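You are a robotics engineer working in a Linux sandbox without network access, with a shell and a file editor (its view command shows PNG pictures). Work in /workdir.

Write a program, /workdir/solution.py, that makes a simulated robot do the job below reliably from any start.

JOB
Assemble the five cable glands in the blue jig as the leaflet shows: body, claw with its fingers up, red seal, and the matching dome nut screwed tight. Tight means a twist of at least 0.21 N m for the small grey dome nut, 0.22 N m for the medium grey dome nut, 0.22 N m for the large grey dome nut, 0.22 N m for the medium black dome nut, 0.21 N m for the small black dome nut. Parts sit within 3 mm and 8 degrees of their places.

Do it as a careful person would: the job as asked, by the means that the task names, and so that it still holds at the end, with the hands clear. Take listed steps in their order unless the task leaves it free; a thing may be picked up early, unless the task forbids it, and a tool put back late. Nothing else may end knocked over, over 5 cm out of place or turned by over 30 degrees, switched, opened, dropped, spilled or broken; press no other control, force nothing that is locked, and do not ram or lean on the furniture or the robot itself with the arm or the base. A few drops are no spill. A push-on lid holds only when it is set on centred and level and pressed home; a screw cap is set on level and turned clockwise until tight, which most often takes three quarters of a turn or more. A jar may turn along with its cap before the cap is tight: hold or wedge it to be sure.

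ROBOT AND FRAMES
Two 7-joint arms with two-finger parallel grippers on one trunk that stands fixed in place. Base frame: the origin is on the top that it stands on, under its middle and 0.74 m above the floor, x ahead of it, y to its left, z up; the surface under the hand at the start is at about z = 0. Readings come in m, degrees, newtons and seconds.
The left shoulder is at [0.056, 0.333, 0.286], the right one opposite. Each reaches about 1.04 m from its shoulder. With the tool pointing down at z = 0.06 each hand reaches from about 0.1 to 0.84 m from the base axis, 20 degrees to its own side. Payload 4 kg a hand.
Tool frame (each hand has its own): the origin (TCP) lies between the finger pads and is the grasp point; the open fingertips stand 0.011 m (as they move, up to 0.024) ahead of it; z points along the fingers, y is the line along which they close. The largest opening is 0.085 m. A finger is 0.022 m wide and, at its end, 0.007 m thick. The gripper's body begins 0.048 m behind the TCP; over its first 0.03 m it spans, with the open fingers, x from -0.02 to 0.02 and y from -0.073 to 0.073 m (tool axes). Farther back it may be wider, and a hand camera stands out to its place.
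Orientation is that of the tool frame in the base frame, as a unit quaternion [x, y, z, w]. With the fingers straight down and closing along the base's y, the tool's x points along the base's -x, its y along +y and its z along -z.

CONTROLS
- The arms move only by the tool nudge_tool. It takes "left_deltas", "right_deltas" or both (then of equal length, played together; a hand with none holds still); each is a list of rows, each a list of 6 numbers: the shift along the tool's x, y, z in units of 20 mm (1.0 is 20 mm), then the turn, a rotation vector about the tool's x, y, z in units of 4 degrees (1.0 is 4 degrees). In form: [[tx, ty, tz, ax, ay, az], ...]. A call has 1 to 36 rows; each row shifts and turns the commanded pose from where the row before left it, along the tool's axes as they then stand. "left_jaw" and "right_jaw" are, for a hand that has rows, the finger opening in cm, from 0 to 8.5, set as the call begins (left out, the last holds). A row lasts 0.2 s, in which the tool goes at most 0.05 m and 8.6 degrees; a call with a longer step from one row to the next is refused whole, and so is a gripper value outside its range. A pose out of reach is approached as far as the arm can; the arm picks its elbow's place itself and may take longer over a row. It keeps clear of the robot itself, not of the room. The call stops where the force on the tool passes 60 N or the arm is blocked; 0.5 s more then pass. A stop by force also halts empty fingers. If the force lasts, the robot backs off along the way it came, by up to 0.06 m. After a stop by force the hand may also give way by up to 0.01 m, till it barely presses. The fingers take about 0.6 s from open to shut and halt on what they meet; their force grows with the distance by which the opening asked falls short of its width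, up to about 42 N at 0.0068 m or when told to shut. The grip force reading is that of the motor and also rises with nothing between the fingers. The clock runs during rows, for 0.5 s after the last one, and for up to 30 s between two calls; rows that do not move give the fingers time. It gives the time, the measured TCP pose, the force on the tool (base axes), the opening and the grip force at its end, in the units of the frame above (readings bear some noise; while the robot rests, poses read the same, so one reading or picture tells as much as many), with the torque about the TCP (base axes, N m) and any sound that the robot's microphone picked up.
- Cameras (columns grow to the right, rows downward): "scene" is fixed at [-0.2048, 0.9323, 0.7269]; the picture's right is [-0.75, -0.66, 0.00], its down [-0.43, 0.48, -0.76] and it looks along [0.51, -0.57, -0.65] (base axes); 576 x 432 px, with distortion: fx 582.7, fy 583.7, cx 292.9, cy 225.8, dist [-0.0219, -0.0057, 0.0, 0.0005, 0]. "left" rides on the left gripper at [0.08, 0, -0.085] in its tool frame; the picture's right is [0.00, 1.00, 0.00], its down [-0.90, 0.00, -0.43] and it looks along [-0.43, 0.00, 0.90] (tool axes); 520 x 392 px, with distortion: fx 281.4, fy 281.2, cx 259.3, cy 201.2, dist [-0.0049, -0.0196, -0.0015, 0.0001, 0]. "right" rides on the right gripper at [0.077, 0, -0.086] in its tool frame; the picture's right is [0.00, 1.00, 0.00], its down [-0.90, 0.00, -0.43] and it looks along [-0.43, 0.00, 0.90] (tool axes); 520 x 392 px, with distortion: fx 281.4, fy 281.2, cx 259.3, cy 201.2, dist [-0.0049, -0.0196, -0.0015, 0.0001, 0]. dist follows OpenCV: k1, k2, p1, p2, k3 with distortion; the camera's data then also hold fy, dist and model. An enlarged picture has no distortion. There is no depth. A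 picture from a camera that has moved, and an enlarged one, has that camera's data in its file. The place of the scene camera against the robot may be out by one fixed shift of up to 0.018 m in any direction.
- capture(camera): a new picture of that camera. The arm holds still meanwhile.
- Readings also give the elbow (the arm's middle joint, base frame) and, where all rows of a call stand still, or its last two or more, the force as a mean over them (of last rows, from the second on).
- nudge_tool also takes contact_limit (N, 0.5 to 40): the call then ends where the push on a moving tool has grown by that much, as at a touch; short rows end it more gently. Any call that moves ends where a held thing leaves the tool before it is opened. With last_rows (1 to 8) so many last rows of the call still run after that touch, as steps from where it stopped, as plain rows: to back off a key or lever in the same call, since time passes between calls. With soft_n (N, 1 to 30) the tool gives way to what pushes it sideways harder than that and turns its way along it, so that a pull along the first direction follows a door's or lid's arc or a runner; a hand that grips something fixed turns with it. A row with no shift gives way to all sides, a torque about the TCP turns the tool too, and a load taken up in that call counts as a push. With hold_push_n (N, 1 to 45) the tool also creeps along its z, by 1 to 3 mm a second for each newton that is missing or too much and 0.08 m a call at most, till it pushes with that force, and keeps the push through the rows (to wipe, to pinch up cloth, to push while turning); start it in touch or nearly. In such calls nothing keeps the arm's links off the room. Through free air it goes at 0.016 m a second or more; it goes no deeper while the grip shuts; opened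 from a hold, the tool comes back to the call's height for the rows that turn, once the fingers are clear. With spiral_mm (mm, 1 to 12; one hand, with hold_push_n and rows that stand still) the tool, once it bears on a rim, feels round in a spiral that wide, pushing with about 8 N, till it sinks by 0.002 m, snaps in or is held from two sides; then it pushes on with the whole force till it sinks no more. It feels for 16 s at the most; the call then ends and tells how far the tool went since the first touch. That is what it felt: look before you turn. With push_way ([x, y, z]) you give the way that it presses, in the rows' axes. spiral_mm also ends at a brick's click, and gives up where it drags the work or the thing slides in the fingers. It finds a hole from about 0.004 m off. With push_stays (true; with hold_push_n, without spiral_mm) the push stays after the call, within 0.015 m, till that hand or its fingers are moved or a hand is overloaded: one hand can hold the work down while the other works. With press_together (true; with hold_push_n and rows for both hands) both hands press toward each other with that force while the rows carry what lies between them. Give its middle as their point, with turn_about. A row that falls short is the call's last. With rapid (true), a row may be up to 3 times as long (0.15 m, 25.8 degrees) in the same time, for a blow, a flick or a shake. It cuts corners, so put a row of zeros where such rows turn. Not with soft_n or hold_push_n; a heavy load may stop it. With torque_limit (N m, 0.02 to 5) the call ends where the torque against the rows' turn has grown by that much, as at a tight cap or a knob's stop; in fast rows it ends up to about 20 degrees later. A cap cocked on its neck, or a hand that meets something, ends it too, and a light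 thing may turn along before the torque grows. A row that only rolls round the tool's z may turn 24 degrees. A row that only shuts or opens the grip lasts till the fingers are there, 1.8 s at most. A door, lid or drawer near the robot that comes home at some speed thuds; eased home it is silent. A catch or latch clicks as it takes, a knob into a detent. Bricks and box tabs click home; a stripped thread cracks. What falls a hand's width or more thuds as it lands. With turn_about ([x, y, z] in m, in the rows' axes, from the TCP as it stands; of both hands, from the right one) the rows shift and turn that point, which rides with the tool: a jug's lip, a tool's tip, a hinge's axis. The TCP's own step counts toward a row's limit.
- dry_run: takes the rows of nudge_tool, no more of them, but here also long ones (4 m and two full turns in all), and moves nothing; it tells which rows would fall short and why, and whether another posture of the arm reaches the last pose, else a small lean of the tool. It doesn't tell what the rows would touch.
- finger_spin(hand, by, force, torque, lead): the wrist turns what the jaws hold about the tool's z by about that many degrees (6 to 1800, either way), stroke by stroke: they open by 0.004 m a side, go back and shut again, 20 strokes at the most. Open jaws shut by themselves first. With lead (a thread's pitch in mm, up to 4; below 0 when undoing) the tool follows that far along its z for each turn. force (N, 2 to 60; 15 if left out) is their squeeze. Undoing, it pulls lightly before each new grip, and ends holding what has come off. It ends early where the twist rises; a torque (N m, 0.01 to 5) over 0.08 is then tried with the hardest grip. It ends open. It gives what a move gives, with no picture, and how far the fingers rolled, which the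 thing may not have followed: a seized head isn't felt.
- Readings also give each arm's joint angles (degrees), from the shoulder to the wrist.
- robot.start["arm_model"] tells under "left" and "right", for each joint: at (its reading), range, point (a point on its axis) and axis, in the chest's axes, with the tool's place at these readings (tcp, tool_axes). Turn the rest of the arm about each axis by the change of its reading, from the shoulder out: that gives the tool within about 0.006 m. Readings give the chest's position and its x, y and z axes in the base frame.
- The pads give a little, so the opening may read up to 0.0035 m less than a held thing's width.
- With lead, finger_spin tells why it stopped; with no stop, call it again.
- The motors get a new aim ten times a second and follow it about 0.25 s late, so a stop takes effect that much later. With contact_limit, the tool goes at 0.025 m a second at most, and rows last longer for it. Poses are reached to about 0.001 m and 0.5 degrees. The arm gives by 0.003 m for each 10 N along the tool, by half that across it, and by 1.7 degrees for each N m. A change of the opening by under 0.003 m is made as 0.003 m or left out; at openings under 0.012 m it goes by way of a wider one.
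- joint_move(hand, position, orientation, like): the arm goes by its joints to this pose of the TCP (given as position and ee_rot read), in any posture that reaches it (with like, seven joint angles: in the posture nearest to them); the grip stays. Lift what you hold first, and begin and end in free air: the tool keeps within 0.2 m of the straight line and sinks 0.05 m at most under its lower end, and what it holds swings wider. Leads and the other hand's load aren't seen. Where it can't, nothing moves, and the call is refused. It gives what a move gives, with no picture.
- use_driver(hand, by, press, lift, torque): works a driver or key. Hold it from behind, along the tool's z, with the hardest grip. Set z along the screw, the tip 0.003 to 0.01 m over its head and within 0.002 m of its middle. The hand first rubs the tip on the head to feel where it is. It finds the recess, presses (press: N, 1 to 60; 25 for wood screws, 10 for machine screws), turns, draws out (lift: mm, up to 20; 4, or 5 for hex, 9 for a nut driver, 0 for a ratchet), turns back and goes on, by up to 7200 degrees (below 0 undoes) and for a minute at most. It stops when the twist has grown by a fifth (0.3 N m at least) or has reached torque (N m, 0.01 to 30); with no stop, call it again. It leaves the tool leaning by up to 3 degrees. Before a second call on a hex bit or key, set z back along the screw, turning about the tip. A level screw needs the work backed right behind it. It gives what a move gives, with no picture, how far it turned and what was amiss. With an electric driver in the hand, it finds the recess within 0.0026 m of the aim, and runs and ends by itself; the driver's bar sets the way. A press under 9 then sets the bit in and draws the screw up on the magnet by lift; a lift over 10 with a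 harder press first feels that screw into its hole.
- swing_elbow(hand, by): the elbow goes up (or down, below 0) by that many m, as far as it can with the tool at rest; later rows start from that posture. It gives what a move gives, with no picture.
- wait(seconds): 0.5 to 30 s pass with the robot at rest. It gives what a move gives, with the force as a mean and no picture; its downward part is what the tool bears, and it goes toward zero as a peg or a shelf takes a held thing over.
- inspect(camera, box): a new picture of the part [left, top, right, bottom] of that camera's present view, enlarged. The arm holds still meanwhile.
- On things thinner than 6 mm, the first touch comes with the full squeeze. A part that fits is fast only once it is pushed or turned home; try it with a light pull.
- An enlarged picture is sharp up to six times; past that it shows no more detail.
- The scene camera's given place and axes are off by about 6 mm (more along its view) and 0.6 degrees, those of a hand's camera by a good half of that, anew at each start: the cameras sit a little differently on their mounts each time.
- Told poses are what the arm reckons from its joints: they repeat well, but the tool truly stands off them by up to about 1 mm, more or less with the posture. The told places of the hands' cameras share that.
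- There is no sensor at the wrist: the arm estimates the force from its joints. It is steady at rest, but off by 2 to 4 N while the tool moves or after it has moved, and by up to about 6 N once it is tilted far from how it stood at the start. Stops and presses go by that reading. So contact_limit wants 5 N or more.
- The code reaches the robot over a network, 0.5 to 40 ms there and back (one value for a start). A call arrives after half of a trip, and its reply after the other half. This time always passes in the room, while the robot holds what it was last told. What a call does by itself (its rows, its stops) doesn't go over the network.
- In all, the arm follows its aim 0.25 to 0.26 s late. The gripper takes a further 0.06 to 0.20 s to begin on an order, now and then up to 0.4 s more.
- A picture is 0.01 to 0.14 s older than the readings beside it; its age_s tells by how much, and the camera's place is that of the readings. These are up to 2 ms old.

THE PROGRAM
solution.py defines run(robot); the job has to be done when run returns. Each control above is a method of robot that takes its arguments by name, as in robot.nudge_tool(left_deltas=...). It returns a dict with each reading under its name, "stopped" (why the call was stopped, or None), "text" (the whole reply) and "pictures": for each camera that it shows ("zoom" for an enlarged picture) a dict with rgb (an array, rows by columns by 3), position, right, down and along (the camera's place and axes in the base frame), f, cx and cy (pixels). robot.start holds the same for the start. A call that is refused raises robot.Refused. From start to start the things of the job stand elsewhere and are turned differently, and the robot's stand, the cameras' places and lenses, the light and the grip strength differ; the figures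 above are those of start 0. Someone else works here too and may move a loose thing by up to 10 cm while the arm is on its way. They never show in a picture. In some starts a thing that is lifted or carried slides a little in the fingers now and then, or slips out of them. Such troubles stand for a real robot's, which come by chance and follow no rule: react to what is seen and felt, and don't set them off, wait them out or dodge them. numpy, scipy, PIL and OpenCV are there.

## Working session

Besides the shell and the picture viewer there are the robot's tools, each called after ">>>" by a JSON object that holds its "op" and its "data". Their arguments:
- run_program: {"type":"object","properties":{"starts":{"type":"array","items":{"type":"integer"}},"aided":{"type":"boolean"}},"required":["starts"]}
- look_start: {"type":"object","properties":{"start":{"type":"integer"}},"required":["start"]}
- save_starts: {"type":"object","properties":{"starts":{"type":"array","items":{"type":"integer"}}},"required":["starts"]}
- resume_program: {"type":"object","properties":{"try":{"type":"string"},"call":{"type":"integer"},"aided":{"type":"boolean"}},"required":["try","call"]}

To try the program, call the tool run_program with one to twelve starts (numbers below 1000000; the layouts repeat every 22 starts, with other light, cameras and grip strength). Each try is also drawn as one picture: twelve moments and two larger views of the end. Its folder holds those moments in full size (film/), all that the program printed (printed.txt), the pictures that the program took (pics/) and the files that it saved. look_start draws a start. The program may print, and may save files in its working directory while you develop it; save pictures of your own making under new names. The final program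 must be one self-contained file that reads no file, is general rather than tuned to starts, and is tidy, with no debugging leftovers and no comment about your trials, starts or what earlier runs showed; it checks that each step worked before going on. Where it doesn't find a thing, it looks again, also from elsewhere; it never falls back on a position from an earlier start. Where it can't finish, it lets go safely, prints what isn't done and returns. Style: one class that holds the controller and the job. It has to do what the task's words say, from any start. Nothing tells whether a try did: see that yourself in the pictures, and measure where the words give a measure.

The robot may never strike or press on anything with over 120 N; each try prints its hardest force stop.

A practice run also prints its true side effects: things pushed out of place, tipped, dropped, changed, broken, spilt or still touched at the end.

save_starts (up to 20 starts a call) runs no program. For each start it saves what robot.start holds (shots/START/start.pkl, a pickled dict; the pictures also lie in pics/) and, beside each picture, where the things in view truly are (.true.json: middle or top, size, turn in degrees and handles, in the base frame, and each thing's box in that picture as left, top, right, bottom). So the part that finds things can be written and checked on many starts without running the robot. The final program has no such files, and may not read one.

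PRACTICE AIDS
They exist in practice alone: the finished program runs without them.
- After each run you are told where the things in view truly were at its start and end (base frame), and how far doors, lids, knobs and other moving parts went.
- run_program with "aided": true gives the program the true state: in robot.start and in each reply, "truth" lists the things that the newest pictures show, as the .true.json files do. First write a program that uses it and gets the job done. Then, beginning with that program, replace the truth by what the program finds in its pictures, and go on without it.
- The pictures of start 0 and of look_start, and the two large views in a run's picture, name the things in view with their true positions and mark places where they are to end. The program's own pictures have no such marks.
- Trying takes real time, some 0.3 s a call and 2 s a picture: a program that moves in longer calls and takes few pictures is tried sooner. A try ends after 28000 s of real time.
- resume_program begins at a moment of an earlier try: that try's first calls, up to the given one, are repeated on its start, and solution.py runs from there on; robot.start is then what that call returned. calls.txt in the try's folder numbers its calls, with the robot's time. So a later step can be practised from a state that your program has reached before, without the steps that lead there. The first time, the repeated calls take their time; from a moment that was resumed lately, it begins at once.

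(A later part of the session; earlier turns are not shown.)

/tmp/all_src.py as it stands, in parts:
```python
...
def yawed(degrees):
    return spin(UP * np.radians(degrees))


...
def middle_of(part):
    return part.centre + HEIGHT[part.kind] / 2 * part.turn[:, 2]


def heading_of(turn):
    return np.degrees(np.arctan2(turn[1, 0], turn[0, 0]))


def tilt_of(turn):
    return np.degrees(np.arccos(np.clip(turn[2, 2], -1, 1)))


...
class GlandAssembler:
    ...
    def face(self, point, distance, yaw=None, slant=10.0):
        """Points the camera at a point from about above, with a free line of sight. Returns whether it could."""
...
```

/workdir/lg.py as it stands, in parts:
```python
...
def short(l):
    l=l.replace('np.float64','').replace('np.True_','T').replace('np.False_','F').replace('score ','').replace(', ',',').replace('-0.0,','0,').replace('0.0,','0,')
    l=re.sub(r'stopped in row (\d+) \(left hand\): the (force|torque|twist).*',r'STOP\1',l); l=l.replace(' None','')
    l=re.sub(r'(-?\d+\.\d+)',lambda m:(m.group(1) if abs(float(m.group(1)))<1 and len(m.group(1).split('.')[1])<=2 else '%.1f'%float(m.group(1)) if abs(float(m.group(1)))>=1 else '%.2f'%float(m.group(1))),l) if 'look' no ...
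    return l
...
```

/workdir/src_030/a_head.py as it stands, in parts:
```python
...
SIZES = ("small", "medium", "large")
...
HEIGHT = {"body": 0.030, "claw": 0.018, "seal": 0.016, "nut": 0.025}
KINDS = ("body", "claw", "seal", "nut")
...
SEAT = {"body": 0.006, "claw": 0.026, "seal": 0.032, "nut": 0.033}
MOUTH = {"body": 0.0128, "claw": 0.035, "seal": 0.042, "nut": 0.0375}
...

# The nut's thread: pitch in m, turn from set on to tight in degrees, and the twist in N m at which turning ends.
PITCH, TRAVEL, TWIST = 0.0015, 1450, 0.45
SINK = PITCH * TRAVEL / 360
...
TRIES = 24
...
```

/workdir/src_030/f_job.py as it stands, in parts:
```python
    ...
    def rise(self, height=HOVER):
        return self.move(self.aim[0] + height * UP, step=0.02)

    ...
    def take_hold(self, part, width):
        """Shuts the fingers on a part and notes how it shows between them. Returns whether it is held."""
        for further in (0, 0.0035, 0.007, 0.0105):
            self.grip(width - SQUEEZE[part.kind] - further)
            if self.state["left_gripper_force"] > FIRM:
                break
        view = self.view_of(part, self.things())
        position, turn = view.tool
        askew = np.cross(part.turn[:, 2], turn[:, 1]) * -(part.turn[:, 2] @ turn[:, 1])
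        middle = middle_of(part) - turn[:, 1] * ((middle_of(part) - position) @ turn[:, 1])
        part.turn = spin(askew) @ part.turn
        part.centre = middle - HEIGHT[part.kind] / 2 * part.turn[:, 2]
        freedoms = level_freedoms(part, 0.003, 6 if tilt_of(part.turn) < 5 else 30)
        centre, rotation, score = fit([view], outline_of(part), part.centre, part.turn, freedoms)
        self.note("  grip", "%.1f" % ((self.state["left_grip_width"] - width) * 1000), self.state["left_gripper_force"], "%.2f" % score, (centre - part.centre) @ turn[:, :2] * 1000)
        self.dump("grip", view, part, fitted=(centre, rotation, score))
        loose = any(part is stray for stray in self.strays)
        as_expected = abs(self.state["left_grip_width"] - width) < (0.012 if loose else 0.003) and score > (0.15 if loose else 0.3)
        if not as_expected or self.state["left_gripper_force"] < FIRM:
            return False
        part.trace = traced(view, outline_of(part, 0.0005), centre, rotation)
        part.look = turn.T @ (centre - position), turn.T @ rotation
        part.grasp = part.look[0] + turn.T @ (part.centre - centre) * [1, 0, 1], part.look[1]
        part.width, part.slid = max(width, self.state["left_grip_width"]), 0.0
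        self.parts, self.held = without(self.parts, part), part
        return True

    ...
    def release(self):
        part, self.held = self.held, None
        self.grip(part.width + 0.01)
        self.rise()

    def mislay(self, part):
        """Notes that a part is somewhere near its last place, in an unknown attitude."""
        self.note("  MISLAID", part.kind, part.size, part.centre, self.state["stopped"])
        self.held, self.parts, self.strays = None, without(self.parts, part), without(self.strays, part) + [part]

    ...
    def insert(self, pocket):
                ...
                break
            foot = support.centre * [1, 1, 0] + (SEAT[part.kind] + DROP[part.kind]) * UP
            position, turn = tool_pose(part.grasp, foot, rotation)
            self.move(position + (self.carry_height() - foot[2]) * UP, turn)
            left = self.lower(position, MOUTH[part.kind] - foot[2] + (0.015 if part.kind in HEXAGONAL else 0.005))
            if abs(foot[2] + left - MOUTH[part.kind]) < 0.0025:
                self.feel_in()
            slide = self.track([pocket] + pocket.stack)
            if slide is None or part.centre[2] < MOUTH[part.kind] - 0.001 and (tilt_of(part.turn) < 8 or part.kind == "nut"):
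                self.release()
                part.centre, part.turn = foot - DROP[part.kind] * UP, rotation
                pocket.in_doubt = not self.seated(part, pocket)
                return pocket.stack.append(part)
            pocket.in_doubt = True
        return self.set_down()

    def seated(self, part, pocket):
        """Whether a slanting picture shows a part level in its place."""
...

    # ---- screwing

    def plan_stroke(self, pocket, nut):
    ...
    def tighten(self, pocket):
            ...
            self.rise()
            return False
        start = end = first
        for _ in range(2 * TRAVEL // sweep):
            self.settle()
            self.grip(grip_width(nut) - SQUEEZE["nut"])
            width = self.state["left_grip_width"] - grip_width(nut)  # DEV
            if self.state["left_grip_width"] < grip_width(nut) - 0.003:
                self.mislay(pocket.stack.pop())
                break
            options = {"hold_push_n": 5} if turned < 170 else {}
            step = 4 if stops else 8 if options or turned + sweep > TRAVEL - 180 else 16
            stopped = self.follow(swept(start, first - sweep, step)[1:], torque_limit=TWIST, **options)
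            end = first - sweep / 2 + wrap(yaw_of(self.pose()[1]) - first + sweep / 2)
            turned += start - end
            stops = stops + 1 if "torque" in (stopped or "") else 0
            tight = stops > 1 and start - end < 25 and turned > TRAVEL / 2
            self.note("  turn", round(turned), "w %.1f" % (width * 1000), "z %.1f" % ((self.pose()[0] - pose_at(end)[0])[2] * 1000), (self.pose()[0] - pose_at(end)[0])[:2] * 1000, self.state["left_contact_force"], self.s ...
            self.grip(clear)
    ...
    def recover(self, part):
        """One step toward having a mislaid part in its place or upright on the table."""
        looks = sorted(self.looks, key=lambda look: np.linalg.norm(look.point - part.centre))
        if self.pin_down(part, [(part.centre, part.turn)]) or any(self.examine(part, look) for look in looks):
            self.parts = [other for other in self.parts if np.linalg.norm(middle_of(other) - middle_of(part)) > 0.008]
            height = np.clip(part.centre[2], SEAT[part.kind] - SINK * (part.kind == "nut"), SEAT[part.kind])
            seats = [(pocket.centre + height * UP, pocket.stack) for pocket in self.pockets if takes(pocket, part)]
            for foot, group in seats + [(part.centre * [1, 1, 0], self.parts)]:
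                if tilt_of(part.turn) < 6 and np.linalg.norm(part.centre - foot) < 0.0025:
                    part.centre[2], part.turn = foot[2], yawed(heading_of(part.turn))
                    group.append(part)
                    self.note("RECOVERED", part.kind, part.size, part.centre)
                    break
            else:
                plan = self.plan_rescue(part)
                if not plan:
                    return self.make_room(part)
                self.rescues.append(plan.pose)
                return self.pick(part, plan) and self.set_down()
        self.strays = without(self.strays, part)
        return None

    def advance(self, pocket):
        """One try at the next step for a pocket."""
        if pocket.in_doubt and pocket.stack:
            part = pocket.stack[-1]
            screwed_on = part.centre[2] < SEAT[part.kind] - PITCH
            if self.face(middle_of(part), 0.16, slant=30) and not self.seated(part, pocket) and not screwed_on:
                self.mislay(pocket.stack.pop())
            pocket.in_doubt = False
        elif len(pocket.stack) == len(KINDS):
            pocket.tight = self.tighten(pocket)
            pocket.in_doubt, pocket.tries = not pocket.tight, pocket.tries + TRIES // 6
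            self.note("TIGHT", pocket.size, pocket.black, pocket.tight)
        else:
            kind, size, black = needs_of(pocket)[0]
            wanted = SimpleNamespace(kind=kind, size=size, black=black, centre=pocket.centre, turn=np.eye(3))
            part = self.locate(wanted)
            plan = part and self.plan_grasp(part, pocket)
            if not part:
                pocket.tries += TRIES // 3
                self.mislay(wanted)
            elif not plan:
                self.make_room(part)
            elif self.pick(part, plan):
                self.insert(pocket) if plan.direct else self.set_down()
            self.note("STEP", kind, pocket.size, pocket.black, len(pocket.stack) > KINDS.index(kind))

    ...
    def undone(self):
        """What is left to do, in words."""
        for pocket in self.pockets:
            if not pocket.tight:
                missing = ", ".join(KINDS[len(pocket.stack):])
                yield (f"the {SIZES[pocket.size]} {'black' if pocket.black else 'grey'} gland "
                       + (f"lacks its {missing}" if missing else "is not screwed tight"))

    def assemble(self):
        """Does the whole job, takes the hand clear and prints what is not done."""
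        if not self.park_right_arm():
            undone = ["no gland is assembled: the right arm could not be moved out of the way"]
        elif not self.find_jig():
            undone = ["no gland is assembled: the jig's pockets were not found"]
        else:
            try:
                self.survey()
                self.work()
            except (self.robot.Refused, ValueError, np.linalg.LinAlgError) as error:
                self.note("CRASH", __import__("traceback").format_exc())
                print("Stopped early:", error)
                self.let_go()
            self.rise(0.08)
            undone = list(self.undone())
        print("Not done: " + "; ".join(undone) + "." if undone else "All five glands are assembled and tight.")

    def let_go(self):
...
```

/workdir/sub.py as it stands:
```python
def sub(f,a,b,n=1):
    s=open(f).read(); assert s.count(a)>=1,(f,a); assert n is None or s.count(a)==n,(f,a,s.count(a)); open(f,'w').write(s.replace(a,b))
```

```bash
cd /workdir && cat > ed.py <<'EOF'
from sub import sub
F='src/f_job.py'
sub('src/a_head.py','''# The nut's thread''','''# How far along the tool's x a part seems to be off its place, seen aslant between the fingers.
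SEEMING = {"body": -0.0003, "claw": -0.0008, "seal": -0.0005, "nut": -0.0003}

# The nut's thread''')
sub(F,'''        part.grasp = part.look[0] + turn.T @ (part.centre - centre) * [1, 0, 1], part.look[1]
''','''        likely = 0.4 * part.centre + 0.6 * (centre - SEEMING[part.kind] * turn[:, 0])
        part.grasp = part.look[0] + turn.T @ (likely - centre) * [1, 0, 1], part.look[1]
''')
sub(F,'''            if slide is None or part.centre[2] < MOUTH[part.kind] - 0.001 and (tilt_of(part.turn) < 8 or part.kind == "nut"):
                self.release()
''','''            entered = part.centre[2] < MOUTH[part.kind] - 0.001 and tilt_of(part.turn) < 8
            # A nut that is round the seal may have caught the thread, and would lift the gland out of the jig.
            if slide is None or entered or part.kind == "nut" and part.centre[2] < SEAT["seal"] + HEIGHT["seal"] - 0.004:
                self.release()
''')
sub(F,'''                self.mislay(pocket.stack.pop())
                break
            options''','''                break
            options''')
sub(F,'''            height = np.clip(part.centre[2], SEAT[part.kind] - SINK * (part.kind == "nut"), SEAT[part.kind])
''','''            height = np.clip(part.centre[2], SEAT["nut"] - SINK, MOUTH["nut"]) if part.kind == "nut" else SEAT[part.kind]
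''')
sub(F,'''part.centre[2], part.turn = foot[2], yawed(heading_of(part.turn))''','''part.centre[2], part.turn = min(foot[2], SEAT[part.kind]), yawed(heading_of(part.turn))''')
sub(F,'''            part = pocket.stack[-1]
            screwed_on = part.centre[2] < SEAT[part.kind] - PITCH
            if self.face(middle_of(part), 0.16, slant=30) and not self.seated(part, pocket) and not screwed_on:
                self.mislay(pocket.stack.pop())
''','''            if self.disturbed(pocket):
                self.mislay(pocket.stack.pop())
''')
sub(F,'''            pocket.in_doubt, pocket.tries = not pocket.tight, pocket.tries + TRIES // 6
''','''            if not pocket.tight:
                pocket.tries += TRIES // 6
                self.mislay(pocket.stack.pop())
''')
sub(F,'''    # ---- screwing
''','''    def disturbed(self, pocket):
        """Whether a fresh look finds the topmost part in a pocket out of its place."""
        part = pocket.stack[-1]
        return self.face(middle_of(part), 0.16, slant=30) and not self.seated(part, pocket)

    # ---- screwing
''')
sub(F,'''        """What is left to do, in words."""
        for pocket in self.pockets:
            if not pocket.tight:
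                missing = ", ".join(KINDS[len(pocket.stack):])
                yield (f"the {SIZES[pocket.size]} {'black' if pocket.black else 'grey'} gland "
                       + (f"lacks its {missing}" if missing else "is not screwed tight"))
''','''        """What is left to do, in words, after a last look at each finished gland."""
        for pocket in self.pockets:
            gland = f"the {SIZES[pocket.size]} {'black' if pocket.black else 'grey'} gland"
            if len(pocket.stack) < len(KINDS):
                yield f"{gland} lacks its {', '.join(KINDS[len(pocket.stack):])}"
            elif not pocket.tight:
                yield f"{gland} is not screwed tight"
            elif self.disturbed(pocket):
                yield f"{gland} no longer shows in its pocket"
''')
sub(F,'''            self.rise(0.08)
            undone = list(self.undone())
''','''            undone = list(self.undone())
            self.rise(0.08)
''')
EOF
python3 ed.py && ./build.sh && (python3 mock.py 1 & python3 mock.py 3; wait); sed -n '/    def recover/,$p' src/f_job.py; grep -n -v -E "lower left .* None|track 0\.[789]. 0\.|hover|refine|carry|aside|  grip|plan|look|turn |settle|seated .* 0\.[6789]. \[|adjust|STEP.*True$|stroke|survey|furniture" runs/031_start62/log.txt | sed 's/np.float64//g' | cut -c1-150 | head -70
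```

```text
All five glands are assembled and tight.
3 placed 20 tight 5 t 1092 calls 550 pics 203 staged 3 cpu 13 []
All five glands are assembled and tight.
1 placed 20 tight 5 t 1073 calls 542 pics 198 staged 2 cpu 13 []
    def recover(self, part):
        """One step toward having a mislaid part in its place or upright on the table."""
        looks = sorted(self.looks, key=lambda look: np.linalg.norm(look.point - part.centre))
        if self.pin_down(part, [(part.centre, part.turn)]) or any(self.examine(part, look) for look in looks):
            self.parts = [other for other in self.parts if np.linalg.norm(middle_of(other) - middle_of(part)) > 0.008]
            height = np.clip(part.centre[2], SEAT["nut"] - SINK, MOUTH["nut"]) if part.kind == "nut" else SEAT[part.kind]
            seats = [(pocket.centre + height * UP, pocket.stack) for pocket in self.pockets if takes(pocket, part)]
            for foot, group in seats + [(part.centre * [1, 1, 0], self.parts)]:
                if tilt_of(part.turn) < 6 and np.linalg.norm(part.centre - foot) < 0.0025:
                    part.centre[2], part.turn = min(foot[2], SEAT[part.kind]), yawed(heading_of(part.turn))
                    group.append(part)
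                    self.note("RECOVERED", part.kind, part.size, part.centre)
                    break
            else:
                plan = self.plan_rescue(part)
                if not plan:
                    return self.make_room(part)
                self.rescues.append(plan.pose)
                return self.pick(part, plan) and self.set_down()
        self.strays = without(self.strays, part)
        return None

    def advance(self, pocket):
        """One try at the next step for a pocket."""
        if pocket.in_doubt and pocket.stack:
            if self.disturbed(pocket):
                self.mislay(pocket.stack.pop())
            pocket.in_doubt = False
        elif len(pocket.stack) == len(KINDS):
            pocket.tight = self.tighten(pocket)
            if not pocket.tight:
                pocket.tries += TRIES // 6
                self.mislay(pocket.stack.pop())
            self.note("TIGHT", pocket.size, pocket.black, pocket.tight)
        else:
            kind, size, black = needs_of(pocket)[0]
            wanted = SimpleNamespace(kind=kind, size=size, black=black, centre=pocket.centre, turn=np.eye(3))
            part = self.locate(wanted)
            plan = part and self.plan_grasp(part, pocket)
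            if not part:
                pocket.tries += TRIES // 3
                self.mislay(wanted)
            elif not plan:
                self.make_room(part)
            elif self.pick(part, plan):
                self.insert(pocket) if plan.direct else self.set_down()
            self.note("STEP", kind, pocket.size, pocket.black, len(pocket.stack) > KINDS.index(kind))

    def work(self):
        """Serves the pockets, mislaid parts first, until each gland is tight or has had all its tries."""
        rescues = 0
        while self.state["t"] < TIME_LIMIT:
            unfinished = [pocket for pocket in self.pockets if not pocket.tight and pocket.tries < TRIES]
            if self.strays and rescues < 8:
                rescues += 1
                self.recover(self.strays[-1])
            elif unfinished:
                rescues, self.strays = 0, []
                pocket = min(unfinished, key=lambda pocket: (not pocket.in_doubt, ROUND[len(pocket.stack)], -pocket.size, -len(pocket.stack)))
                pocket.tries += 1
                self.advance(pocket)
            else:
                break

    def undone(self):
        """What is left to do, in words, after a last look at each finished gland."""
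        for pocket in self.pockets:
            gland = f"the {SIZES[pocket.size]} {'black' if pocket.black else 'grey'} gland"
            if len(pocket.stack) < len(KINDS):
                yield f"{gland} lacks its {', '.join(KINDS[len(pocket.stack):])}"
            elif not pocket.tight:
                yield f"{gland} is not screwed tight"
            elif self.disturbed(pocket):
                yield f"{gland} no longer shows in its pocket"

    def assemble(self):
        """Does the whole job, takes the hand clear and prints what is not done."""
        if not self.park_right_arm():
            undone = ["no gland is assembled: the right arm could not be moved out of the way"]
        elif not self.find_jig():
            undone = ["no gland is assembled: the jig's pockets were not found"]
        else:
            try:
                self.survey()
                self.work()
            except (self.robot.Refused, ValueError, np.linalg.LinAlgError) as error:
                self.note("CRASH", __import__("traceback").format_exc())
                print("Stopped early:", error)
                self.let_go()
            undone = list(self.undone())
            self.rise(0.08)
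        print("Not done: " + "; ".join(undone) + "." if undone else "All five glands are assembled and tight.")

    def let_go(self):
        """Lowers a held part until it rests on something, and opens the fingers."""
        if self.held:
            self.lower(self.aim[0] * [1, 1, 0], 0.08)
            self.release()
7:34 calibrated 18 0.07
42:138   MISLAID body 1 [0.107, 0.444, 0.0] None
43:138 STEP body 1 True False
44:139   close [([0.099, 0.378, -0.001], 35, 0.28), ([0.079, 0.478, 0.016], 96, 0.2), ([0.096, 0.376, 0.023], 130, 0.18)]
45:145 examine body 1 [0.081, 0.475, 0.0] [([0.099, 0.519, -0.007], 2, 0.85), ([0.1, 0.52, 0.027], 176, 0.84), ([0.098, 0.519, -0.011], 5, 0.81)]
46:152   close [([0.099, 0.52, -0.0], 1, 0.79), ([0.1, 0.52, 0.028], 176, 0.68), ([0.09, 0.518, 0.001], 23, 0.53)]
47:161   close [([0.099, 0.521, 0.001], 0, 0.76), ([0.1, 0.521, 0.03], 176, 0.57), ([0.105, 0.523, 0.003], 25, 0.44)]
48:161   pinned [0.099, 0.521, 0.001] tilt 0 0.76 low 0.7
49:161 RECOVERED body 1 [0.099, 0.521, 0.0]
131:301   track 0.66 0.2 off [0.138, -0.143, 0.01]
155:336   set down [0.399, 0.201, 0.035] tilt 0 lean -33 0.8
157:340   track 0.69 0.2 off [0.16, 0.46, -0.519]
160:346 STEP claw 1 True False
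196:410   set down [0.133, 0.62, 0.034] tilt 0 lean -26 0.8
201:419 STEP claw 0 False False
237:468   STOP stopped in row 4 (left hand): the held thing left the tool; the commanded pose is now the measured one [0.4, 0.8, 1.1] [0.246, 0.521, 0
238:468   MISLAID claw 0 [0.242, 0.518, 0.06] stopped in row 4 (left hand): the held thing left the tool; the commanded pose is now the measured one
239:468 STEP claw 0 True False
240:470   close [([0.228, 0.56, 0.015], 169, 0.68), ([0.225, 0.561, 0.001], 11, 0.55), ([0.229, 0.559, 0.023], 164, 0.43)]
241:477   close [([0.225, 0.561, 0.002], 12, 0.62), ([0.228, 0.56, 0.017], 168, 0.5), ([0.229, 0.56, 0.02], 169, 0.46)]
242:477   pinned [0.225, 0.561, 0.002] tilt 12 0.62 low 0.1
243:477   rescue ('0.62', 0.02, 0.034, -32, [0.007, 0.0, 0.03])
247:490   set down [0.163, 0.625, 0.029] tilt 0 lean -32 0.4
249:494   track 0.61 0.2 off [-0.387, -0.335, 0.127]
250:498   lower left 4.3 [-0.421, -0.037] [-0.8, 0.4, 2.3] stopped in row 16 (left hand): the force on the tool changed by as much as was asked; the c
251:498   track 0.61 0.2 off [-0.277, -0.61, 0.591]
252:500   MISLAID claw 0 [0.161, 0.614, 0.004] None
253:503   close [([0.158, 0.607, -0.001], 13, 0.67), ([0.16, 0.611, 0.016], 168, 0.61), ([0.16, 0.613, 0.024], 162, 0.43)]
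254:510   close [([0.16, 0.611, 0.001], 0, 0.8), ([0.16, 0.611, 0.018], 169, 0.4), ([0.16, 0.613, 0.026], 162, 0.31)]
255:510   pinned [0.16, 0.611, 0.001] tilt 0 0.80 low 0.7
256:510 RECOVERED claw 0 [0.16, 0.611, 0.0]
267:530   STOP stopped in row 3 (left hand): the held thing left the tool; the commanded pose is now the measured one [-2.2, 0.2, 0.3] [0.296, 0.341, 
269:532   track 0.42 10.6 off [-0.549, 0.206, -0.251] [-0.56, 0.0, 3.51] [-0.0, -24.71, 0.0] w -3.5
271:532   set down [0.398, 0.204, 0.037] tilt 0 lean 13 0.9
273:537   track 0.06 15.1 off [1.21, 0.19, -1.15] [10.64, 0.0, -8.1] [0.0, 14.0, -0.0] w -3.5
275:537   set down [0.421, 0.19, 0.037] tilt 0 lean 13 0.6
277:541   track -0.00 0.1 off [0.59, 0.17, -1.5] [-0.022, -0.0, -0.027] [0.0, 0.085, 0.0] w -3.5
279:541   set down [0.421, 0.19, 0.037] tilt 0 lean 13 0.6
281:542   track -0.01 0.0 off [0.45, 0.17, -1.44] [-0.034, 0.0, 0.002] [0.0, -0.087, -0.0] w -3.5
283:542   set down [0.421, 0.19, 0.037] tilt 0 lean 13 0.6
285:544   track -0.00 0.1 off [0.45, 0.17, -1.43] [0.025, -0.0, -0.042] [-0.0, 0.188, 0.0] w -3.5
287:548   track 0.11 17.3 off [1.02, 0.36, -0.72] [12.52, 0.0, -7.73] [0.0, 24.24, -0.0] w -3.5
288:550   MISLAID claw 0 [0.431, 0.194, 0.0] None
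289:550 STEP claw 0 True False
290:552   close [([0.48, 0.143, 0.013], 86, 0.09), ([0.476, 0.149, 0.034], 80, 0.08), ([0.482, 0.155, 0.015], 58, 0.07)]
291:558 examine claw 0 [0.48, 0.234, 0.0] [([0.332, 0.205, 0.005], 14, 0.0), ([0.336, 0.221, 0.015], 96, 0.0), ([0.361, 0.312, 0.017], 112, 0.0)]
292:564 examine claw 0 [0.29, 0.234, 0.0] [([0.223, 0.206, 0.018], 103, 0.63), ([0.234, 0.22, 0.006], 51, 0.58), ([0.243, 0.219, 0.032], 55, 0.56)]
293:570   close [([0.222, 0.207, 0.013], 96, 0.68), ([0.234, 0.221, 0.006], 55, 0.5), ([0.234, 0.207, 0.007], 47, 0.35)]
294:576   close [([0.222, 0.208, 0.011], 90, 0.67), ([0.234, 0.221, 0.004], 56, 0.35), ([0.232, 0.213, -0.001], 35, 0.27)]
295:576   pinned [0.222, 0.208, 0.011] tilt 90 0.67 low 0.8
296:576   rescue ('2.53', (0.02), 0.034, 60, [-0.012, 0.0, 0.028])
300:590   set down [0.427, 0.176, 0.024] tilt 0 lean 60 1.7
305:601   MISLAID claw 0 [0.43, 0.195, 0.001] None
306:605   close [([0.43, 0.194, 0.001], 1, 0.82), ([0.43, 0.194, 0.017], 168, 0.63), ([0.43, 0.195, 0.018], 144, 0.39)]
307:612   close [([0.43, 0.195, 0.001], 1, 0.8), ([0.43, 0.195, 0.019], 180, 0.6), ([0.429, 0.194, 0.005], 137, 0.37)]
308:612   pinned [0.43, 0.195, 0.001] tilt 1 0.80 low 0.7
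309:612 RECOVERED claw 0 [0.43, 0.195, 0.0]
318:636   track 0.55 0.5 off [-0.33, 0.215, -0.07]
322:640   track 0.49 0.2 off [0.344, -0.134, -0.696] [0.069, 0.0, -0.155] [-0.0, -0.097, 0.0] w -0.8
323:642   seated claw 0 0.57 [0.561, 0.611] tilt 0.4 0.58
368:789 TIGHT 2 False True
376:814   track 0.75 2.7 off [-0.242, 0.443, 0.462] [-0.17, -0.0, 2.68] [0.0, -0.091, 0.0] w 0.0
378:814   set down [0.162, 0.615, 0.029] tilt 0 lean 0 0.5
383:823 STEP nut 1 False False
417:940 TIGHT 1 False True
425:957   STOP stopped in row 6 (left hand): the held thing left the tool; the commanded pose is now the measured one [-1.1, 0.8, 0.5] [0.332, 0.44, 0
426:957   MISLAID nut 1 [0.332, 0.44, 0.064] stopped in row 6 (left hand): the held thing left the tool; the commanded pose is now the measured one
427:957 STEP nut 1 True False
428:958   close [([0.377, 0.397, 0.025], 180, 0.65), ([0.387, 0.388, 0.006], 45, 0.48), ([0.383, 0.402, 0.002], 31, 0.4)]
429:965   close [([0.377, 0.397, 0.025], 180, 0.68), ([0.387, 0.39, 0.004], 41, 0.36), ([0.382, 0.402, 0.002], 28, 0.3)]
```

```bash
cd /workdir && wc -l src/*.py && cat src/e_job.py
```

```text
   67 src/a_head.py
  345 src/b_vis.py
  274 src/c_find.py
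  150 src/d_arm.py
  257 src/e_job.py
  707 src/f_job.py
 1800 total


# ---------------------------------------------------------------- the job

class GlandAssembler:
    def __init__(self, robot):
        self.robot = robot
        self.state = robot.wait(seconds=0.5)
        self.aim = self.pose()
        self.opening = self.state["left_grip_width"]
        self.camera_error, self.mountings = np.zeros(6), []
        self.lens = robot.capture(camera="left")["pictures"]["left"]
        self.viewed(self.lens)
        self.jig = None
        self.pockets, self.parts, self.boards, self.clutter = [], [], [], []
        self.held, self.strays, self.looks, self.first_places, self.rescues = None, [], [], [], []

    # ---- moving

    def pose(self):
        return np.array(self.state["left_position"]), Rotation.from_quat(self.state["left_ee_rot"]).as_matrix()

    def command(self, control, **arguments):
        """Calls a control and keeps its readings. Returns the reason if the call is refused, else None."""
        try:
            self.state = control(**arguments)
        except self.robot.Refused as refusal:
            self.note("  REFUSED", str(refusal), arguments)
            return str(refusal) or "refused"
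        self.note("  STOP", self.state["stopped"], self.state["left_contact_force"], self.pose()[0]) if self.state["stopped"] and "torque" not in self.state["stopped"] and "as much as" not in self.state["stopped"] else None
        return None

    def follow(self, poses, opening=None, **options):
        """Takes the tool through the poses. Returns why it stopped short, or None."""
        poses = poses or [self.aim]
        if opening is not None:
            self.opening = opening
            options["left_jaw"] = float(np.clip(opening, 0, OPEN)) * 100
        for first in range(0, len(poses), 36):
            path = [self.aim] + poses[first:first + 36]
            rows = [np.r_[a[1].T @ (b[0] - a[0]) / 0.02, Rotation.from_matrix(a[1].T @ b[1]).as_rotvec(degrees=True) / 4]
                    for a, b in zip(path, path[1:])]
            refusal = self.command(self.robot.nudge_tool, left_deltas=np.round(rows, 6).tolist(), **options)
            if refusal:
                return refusal
            trouble = self.state["stopped"] or next((key for key in self.state if "out of reach" in key), None)
            if trouble:
                self.aim = self.reached(path)
                return trouble
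            self.aim = path[-1]
        return None

    def reached(self, path):
        """The commanded pose after a stop: the point of the path nearest to the tool, else the tool's own pose."""
        position, turn = self.pose()
        fine = path[:1] + [pose for a, b in zip(path, path[1:]) for pose in between(a, b, 0.0003, 0.5)]
        miss = [np.linalg.norm(p - position) + 0.05 * np.linalg.norm(r - turn) for p, r in fine]
        return fine[int(np.argmin(miss))] if min(miss) < 0.002 else (position, turn)

    def move(self, position, turn=None, step=0.03, **options):
        return self.follow(between(self.aim, (position, self.aim[1] if turn is None else turn), step), **options)

    def grip(self, opening):
        return self.follow([], opening)

    def settle(self):
        """Takes the free hand back to its commanded place where it has drifted from there."""
        meant, actual = self.aim, self.pose()[0]
        if np.linalg.norm(actual - meant[0]) > 0.0007:
            self.note("  settle", (actual - meant[0]) * 1000)
            self.aim = actual, meant[1]
            self.move(*meant)

    def clearance(self, positions, turns, hull, skip=(), table=True):
        """The least distance between the hull, at each of the poses, and everything known to stand about."""
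        points = positions[:, None] + np.einsum("nij,kj->nki", turns, hull[:, :3])
        gaps = np.minimum(self.fixture_gap(points), points[..., 2] + 0.004 if table else np.inf)
        things = without(self.things(), *self.pockets, *skip)
        columns = [(part.centre, girth(part) * (1.1 if part.kind in HEXAGONAL else 1), part.centre[2] + HEIGHT[part.kind])
                   for part in things]
        columns += [(pocket.centre, ACROSS_FLATS[pocket.size] * 0.55 + 0.005, RIM) for pocket in self.pockets]
        low, high = points.min((0, 1)) - 0.12, points.max((0, 1)) + 0.12
        for centre, radius, top in columns + self.clutter:
            if (centre[:2] > low[:2]).all() and (centre[:2] < high[:2]).all() and top > low[2]:
                gaps = np.minimum(gaps, column_gap(points, centre, radius, top))
        return (gaps - hull[:, 3]).min(1)

    def hull(self):
        """The outline of the hand as it is, with the part that it holds."""
        hull = hand_hull(max(self.opening, self.state["left_grip_width"]))
        if self.held is None:
            return hull
        points = self.held.grasp[0] + skin(self.held.kind, self.held.size)[::4] @ self.held.grasp[1].T
        return np.vstack([hull, np.c_[points, np.zeros(len(points))]])

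    def things(self):
        return self.parts + self.pockets + [part for pocket in self.pockets for part in pocket.stack]

    def fixture_gap(self, points):
        gaps = robot_gap(points)
        if self.jig:
            local = (points - self.jig.centre) @ self.jig.turn
            gaps = np.minimum(gaps, box_gap(local, np.array([-0.047, -0.205, -1]), np.array([0.037, 0.205, 0.005])))
            for low, high in self.boards:
                face = (low[0] - local[..., 0]) * np.sin(BOARD_SLOPE) + local[..., 2] * np.cos(BOARD_SLOPE)
                gaps = np.minimum(gaps, np.maximum(face, box_gap(local, low, high)))
        return gaps

    def fly(self, position, turn):
        """Takes the hand through free air to a pose, higher up where need be. Returns why it stopped short, or None."""
        hull = self.hull()
        share = np.linspace(0, 1, 25)[:, None]
        for rise in (0, 0.03, 0.06, 0.1, 0.15, 0.22):
            level = min(self.aim[0][2], position[2]) + rise
            stops = np.array([self.aim[0], position])
            stops[:, 2] = np.maximum(stops[:, 2], level)
            joints = joints_for(stops, np.array([self.aim[1], turn]))[0]
            start = joints[0] if rise else np.array(self.state["left_joint angles"])
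            ends = self.clearance(stops, np.array([self.aim[1], turn]), hull).min()
            if self.clearance(*pose_for(start + (joints[1] - start) * share), hull).min() > min(0.015, ends - 0.004):
                break
        if rise:
            self.move(stops[0], step=0.04)
        refusal = self.command(self.robot.joint_move, hand="left", position=stops[1].tolist(), like=joints[1].tolist(),
                               orientation=Rotation.from_matrix(turn).as_quat().tolist())
        if refusal:
            return refusal
        self.aim = self.pose() if self.state["stopped"] else (stops[1], turn)
        return self.state["stopped"] or (self.move(position, step=0.04) if stops[1, 2] > position[2] else None)

    # ---- looking

    @property
    def mount(self):
        """The hand camera in the tool frame, as the mean over all pictures so far."""
        placing = dict(zip(("position", "right", "down", "along"), np.mean(self.mountings, axis=0)))
        return make_camera({**self.lens, **placing}, self.camera_error)

    def picture(self, point=None, half_width=0.05):
        """A picture of the hand camera: the whole view, or enlarged around a point."""
        if point is None:
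            return self.viewed(self.robot.capture(camera="left")["pictures"]["left"])
        position, turn = self.pose()
        local = turn.T @ (point - position)
        full = np.array(np.shape(self.lens["rgb"])[1::-1]) / 2
        depth = max((local - self.mount.eye) @ self.mount.axes[2], 0.05)
        half = full * np.clip(self.mount.focus[0] * half_width / depth / full[0], 1 / 6, 1)
        middle = np.clip(project(self.mount, local), half, 2 * full - half)
        box = np.rint(np.r_[middle - half, middle + half]).astype(int).tolist()
        return self.viewed(self.robot.inspect(camera="left", box=box)["pictures"]["zoom"])

    def viewed(self, picture):
        """The view of a picture, with the tool's pose at its moment, which is finer than a reading."""
        position, turn = self.pose()
        self.mountings.append(np.array([picture["position"] - position, picture["right"], picture["down"], picture["along"]]) @ turn)
        view = make_view(picture, self.camera_error)
        turn = view.axes.T @ self.mount.axes
        view.tool = view.eye - turn @ self.mount.eye, turn
        self.off = (view.tool[0] - self.aim[0]) @ turn * 1000  # DEV
        return view

    def face(self, point, distance, yaw=None, slant=10.0):
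        """Points the camera at a point from about above, with a free line of sight. Returns whether it could."""
        yaws, leans = np.array(list(product(np.arange(0, 360, 15), np.arange(-40, 31, 10)))).T
        turns = np.array([facing(a, b) for a, b in zip(yaws, leans)])
        sights = turns @ unit(self.mount.axes[2] - 0.25 * self.mount.axes[1])
        for span in distance * np.array([1, 1.4, 1.9]):
            positions = point - span * sights - turns @ self.mount.eye
            joints, cost = joints_for(positions, turns)
            cost += (np.degrees(np.arccos(-sights[:, 2])) - slant) ** 2 / 200
            cost += np.abs(joints - self.state["left_joint angles"]).max(1) / 100
            cost += abs(joints[:, 6]) / 200 if yaw is None else abs(wrap(yaws - yaw)) / 15
            cost[self.clearance(positions, turns, hand_hull(OPEN)) < 0.025] = np.inf
            rays = point - sights[:, None] * np.linspace(0.04, span, 12)[:, None]
            cost += 100 * np.maximum(0.03 - self.fixture_gap(rays).min(1), 0)
            for i in np.argsort(cost)[:4]:
                if np.isfinite(cost[i]) and not self.fly(positions[i], turns[i]):
                    return True
        return False

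    def park_right_arm(self):
        """Takes the right hand over to its own side. Returns whether it is there."""
        for height in (0.35, 0.42):
            self.command(self.robot.joint_move, hand="right", position=[0.37, -0.33, height], like=[0, 0, 0, 95, 0, 85, 90],
                         orientation=Rotation.from_matrix(facing(90)).as_quat().tolist())
            if self.state["right_position"][1] < -0.25:
                return True
        return False

    def find_jig(self):
        """Looks for the jig from one place after another, and measures it. Returns whether that worked."""
        for x, y in ((0.28, 0.4), (0.28, 0.2), (0.28, 0.6), (0.42, 0.4), (0.15, 0.65), (0.3, 0.0)):
            if self.face(np.array([x, y, 0]), 0.5, yaw=0):
                self.jig = find_plate(self.picture())
                if self.jig:
                    self.pockets = [SimpleNamespace(kind="pocket", size=size, black=black, stack=[], tight=False,
                                                    in_doubt=False, tries=0, turn=self.jig.turn @ yawed(30),
                                                    centre=self.jig.centre + self.jig.turn[:, 1] * offset)
                                    for size, black, offset in POCKETS]
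                    if self.calibrate():
                        return True
                    self.jig, self.pockets, self.camera_error = None, [], np.zeros(6)
        return False

    def sight_pockets(self, indices, reach):
        """The picture, the pocket's index and the pixel of its rim's middle, for each pocket that shows well."""
        sightings = []
        for i in indices:
            pocket = self.pockets[i]
            view = self.picture(pocket.centre + RIM * UP, 0.06 + reach)
            ray = unit(view.eye - pocket.centre - RIM * UP)
            centre, turn, _ = fit([view], outline_of(pocket), pocket.centre, pocket.turn,
                                  [shift((1, 0, 0), reach), shift((0, 1, 0), reach), shift(ray, 0.008)])
            centre, turn, score = fit([view], outline_of(pocket), centre, turn, [
                shift((1, 0, 0), 0.001), shift((0, 1, 0), 0.001), shift(ray, 0.004), swing(UP, 2)])
            if score > 0.4:
                sightings.append((view.picture, i, project(view, centre + RIM * UP)))
        return sightings

    def calibrate(self):
        """Finds the pockets and how the camera sits on the hand, from views at several turns. Returns whether they agree."""
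        sightings = self.sight_pockets((0, 2, 4), 0.015)
        if not sightings:
            return False
        miss = self.adjust(sightings)
        for middle, offset in ((1, -100), (1, 0), (3, 0), (3, 100), (2, 100)):
            point = self.pockets[middle].centre + RIM * UP
            if self.face(point, 0.2, yaw=bearing_of(point) + offset, slant=20):
                sightings += self.sight_pockets((middle - 1, middle, middle + 1), 0.012)
                miss = self.adjust(sightings)
        self.note("calibrated", len(sightings), "%.2f" % (miss * 1000))
        return len(sightings) >= 9 and miss < 0.0008

    def adjust(self, sightings):
        """Fits the camera's error and the pockets' places to the sightings. Returns the median miss in m."""
        offsets = np.array([offset for _, _, offset in POCKETS])[:, None]

        def misses(x):
            centres = np.c_[x[6:16].reshape(5, 2), np.full(5, RIM)]
            row = centres[:, :2] - x[16:18] - offsets * [-np.sin(x[18]), np.cos(x[18])]
            seen = []
            for picture, i, pixel in sightings:
                camera = make_camera(picture, x[:6])
                span = np.linalg.norm(centres[i] - camera.eye)
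                seen.append((project(camera, centres[i]) - pixel) / camera.focus * 0.2 / 0.0004 * min(span / 0.2, 1))
            return np.r_[np.concatenate(seen), x[:3] / 0.006, x[3:6] / 0.012, row.ravel() / 0.001]

        start = np.r_[self.camera_error, np.concatenate([pocket.centre[:2] for pocket in self.pockets]),
                      self.jig.centre[:2], np.radians(heading_of(self.jig.turn))]
        x = least_squares(misses, least_squares(misses, start, x_scale=1e-3, loss="soft_l1").x, x_scale=1e-3, loss="cauchy").x
        self.camera_error = x[:6]
        self.jig.centre, self.jig.turn = np.r_[x[16:18], 0], spin(UP * x[18])
        for pocket, place in zip(self.pockets, x[6:16].reshape(5, 2)):
            pocket.centre, pocket.turn = np.r_[place, 0], self.jig.turn @ yawed(30)
        self.note("adjust", x[:3] * 1000, np.degrees(x[3:6]), x[16:18], np.degrees(x[18]))
        return np.median(np.abs(misses(x)[:-16])) * 0.0004
```

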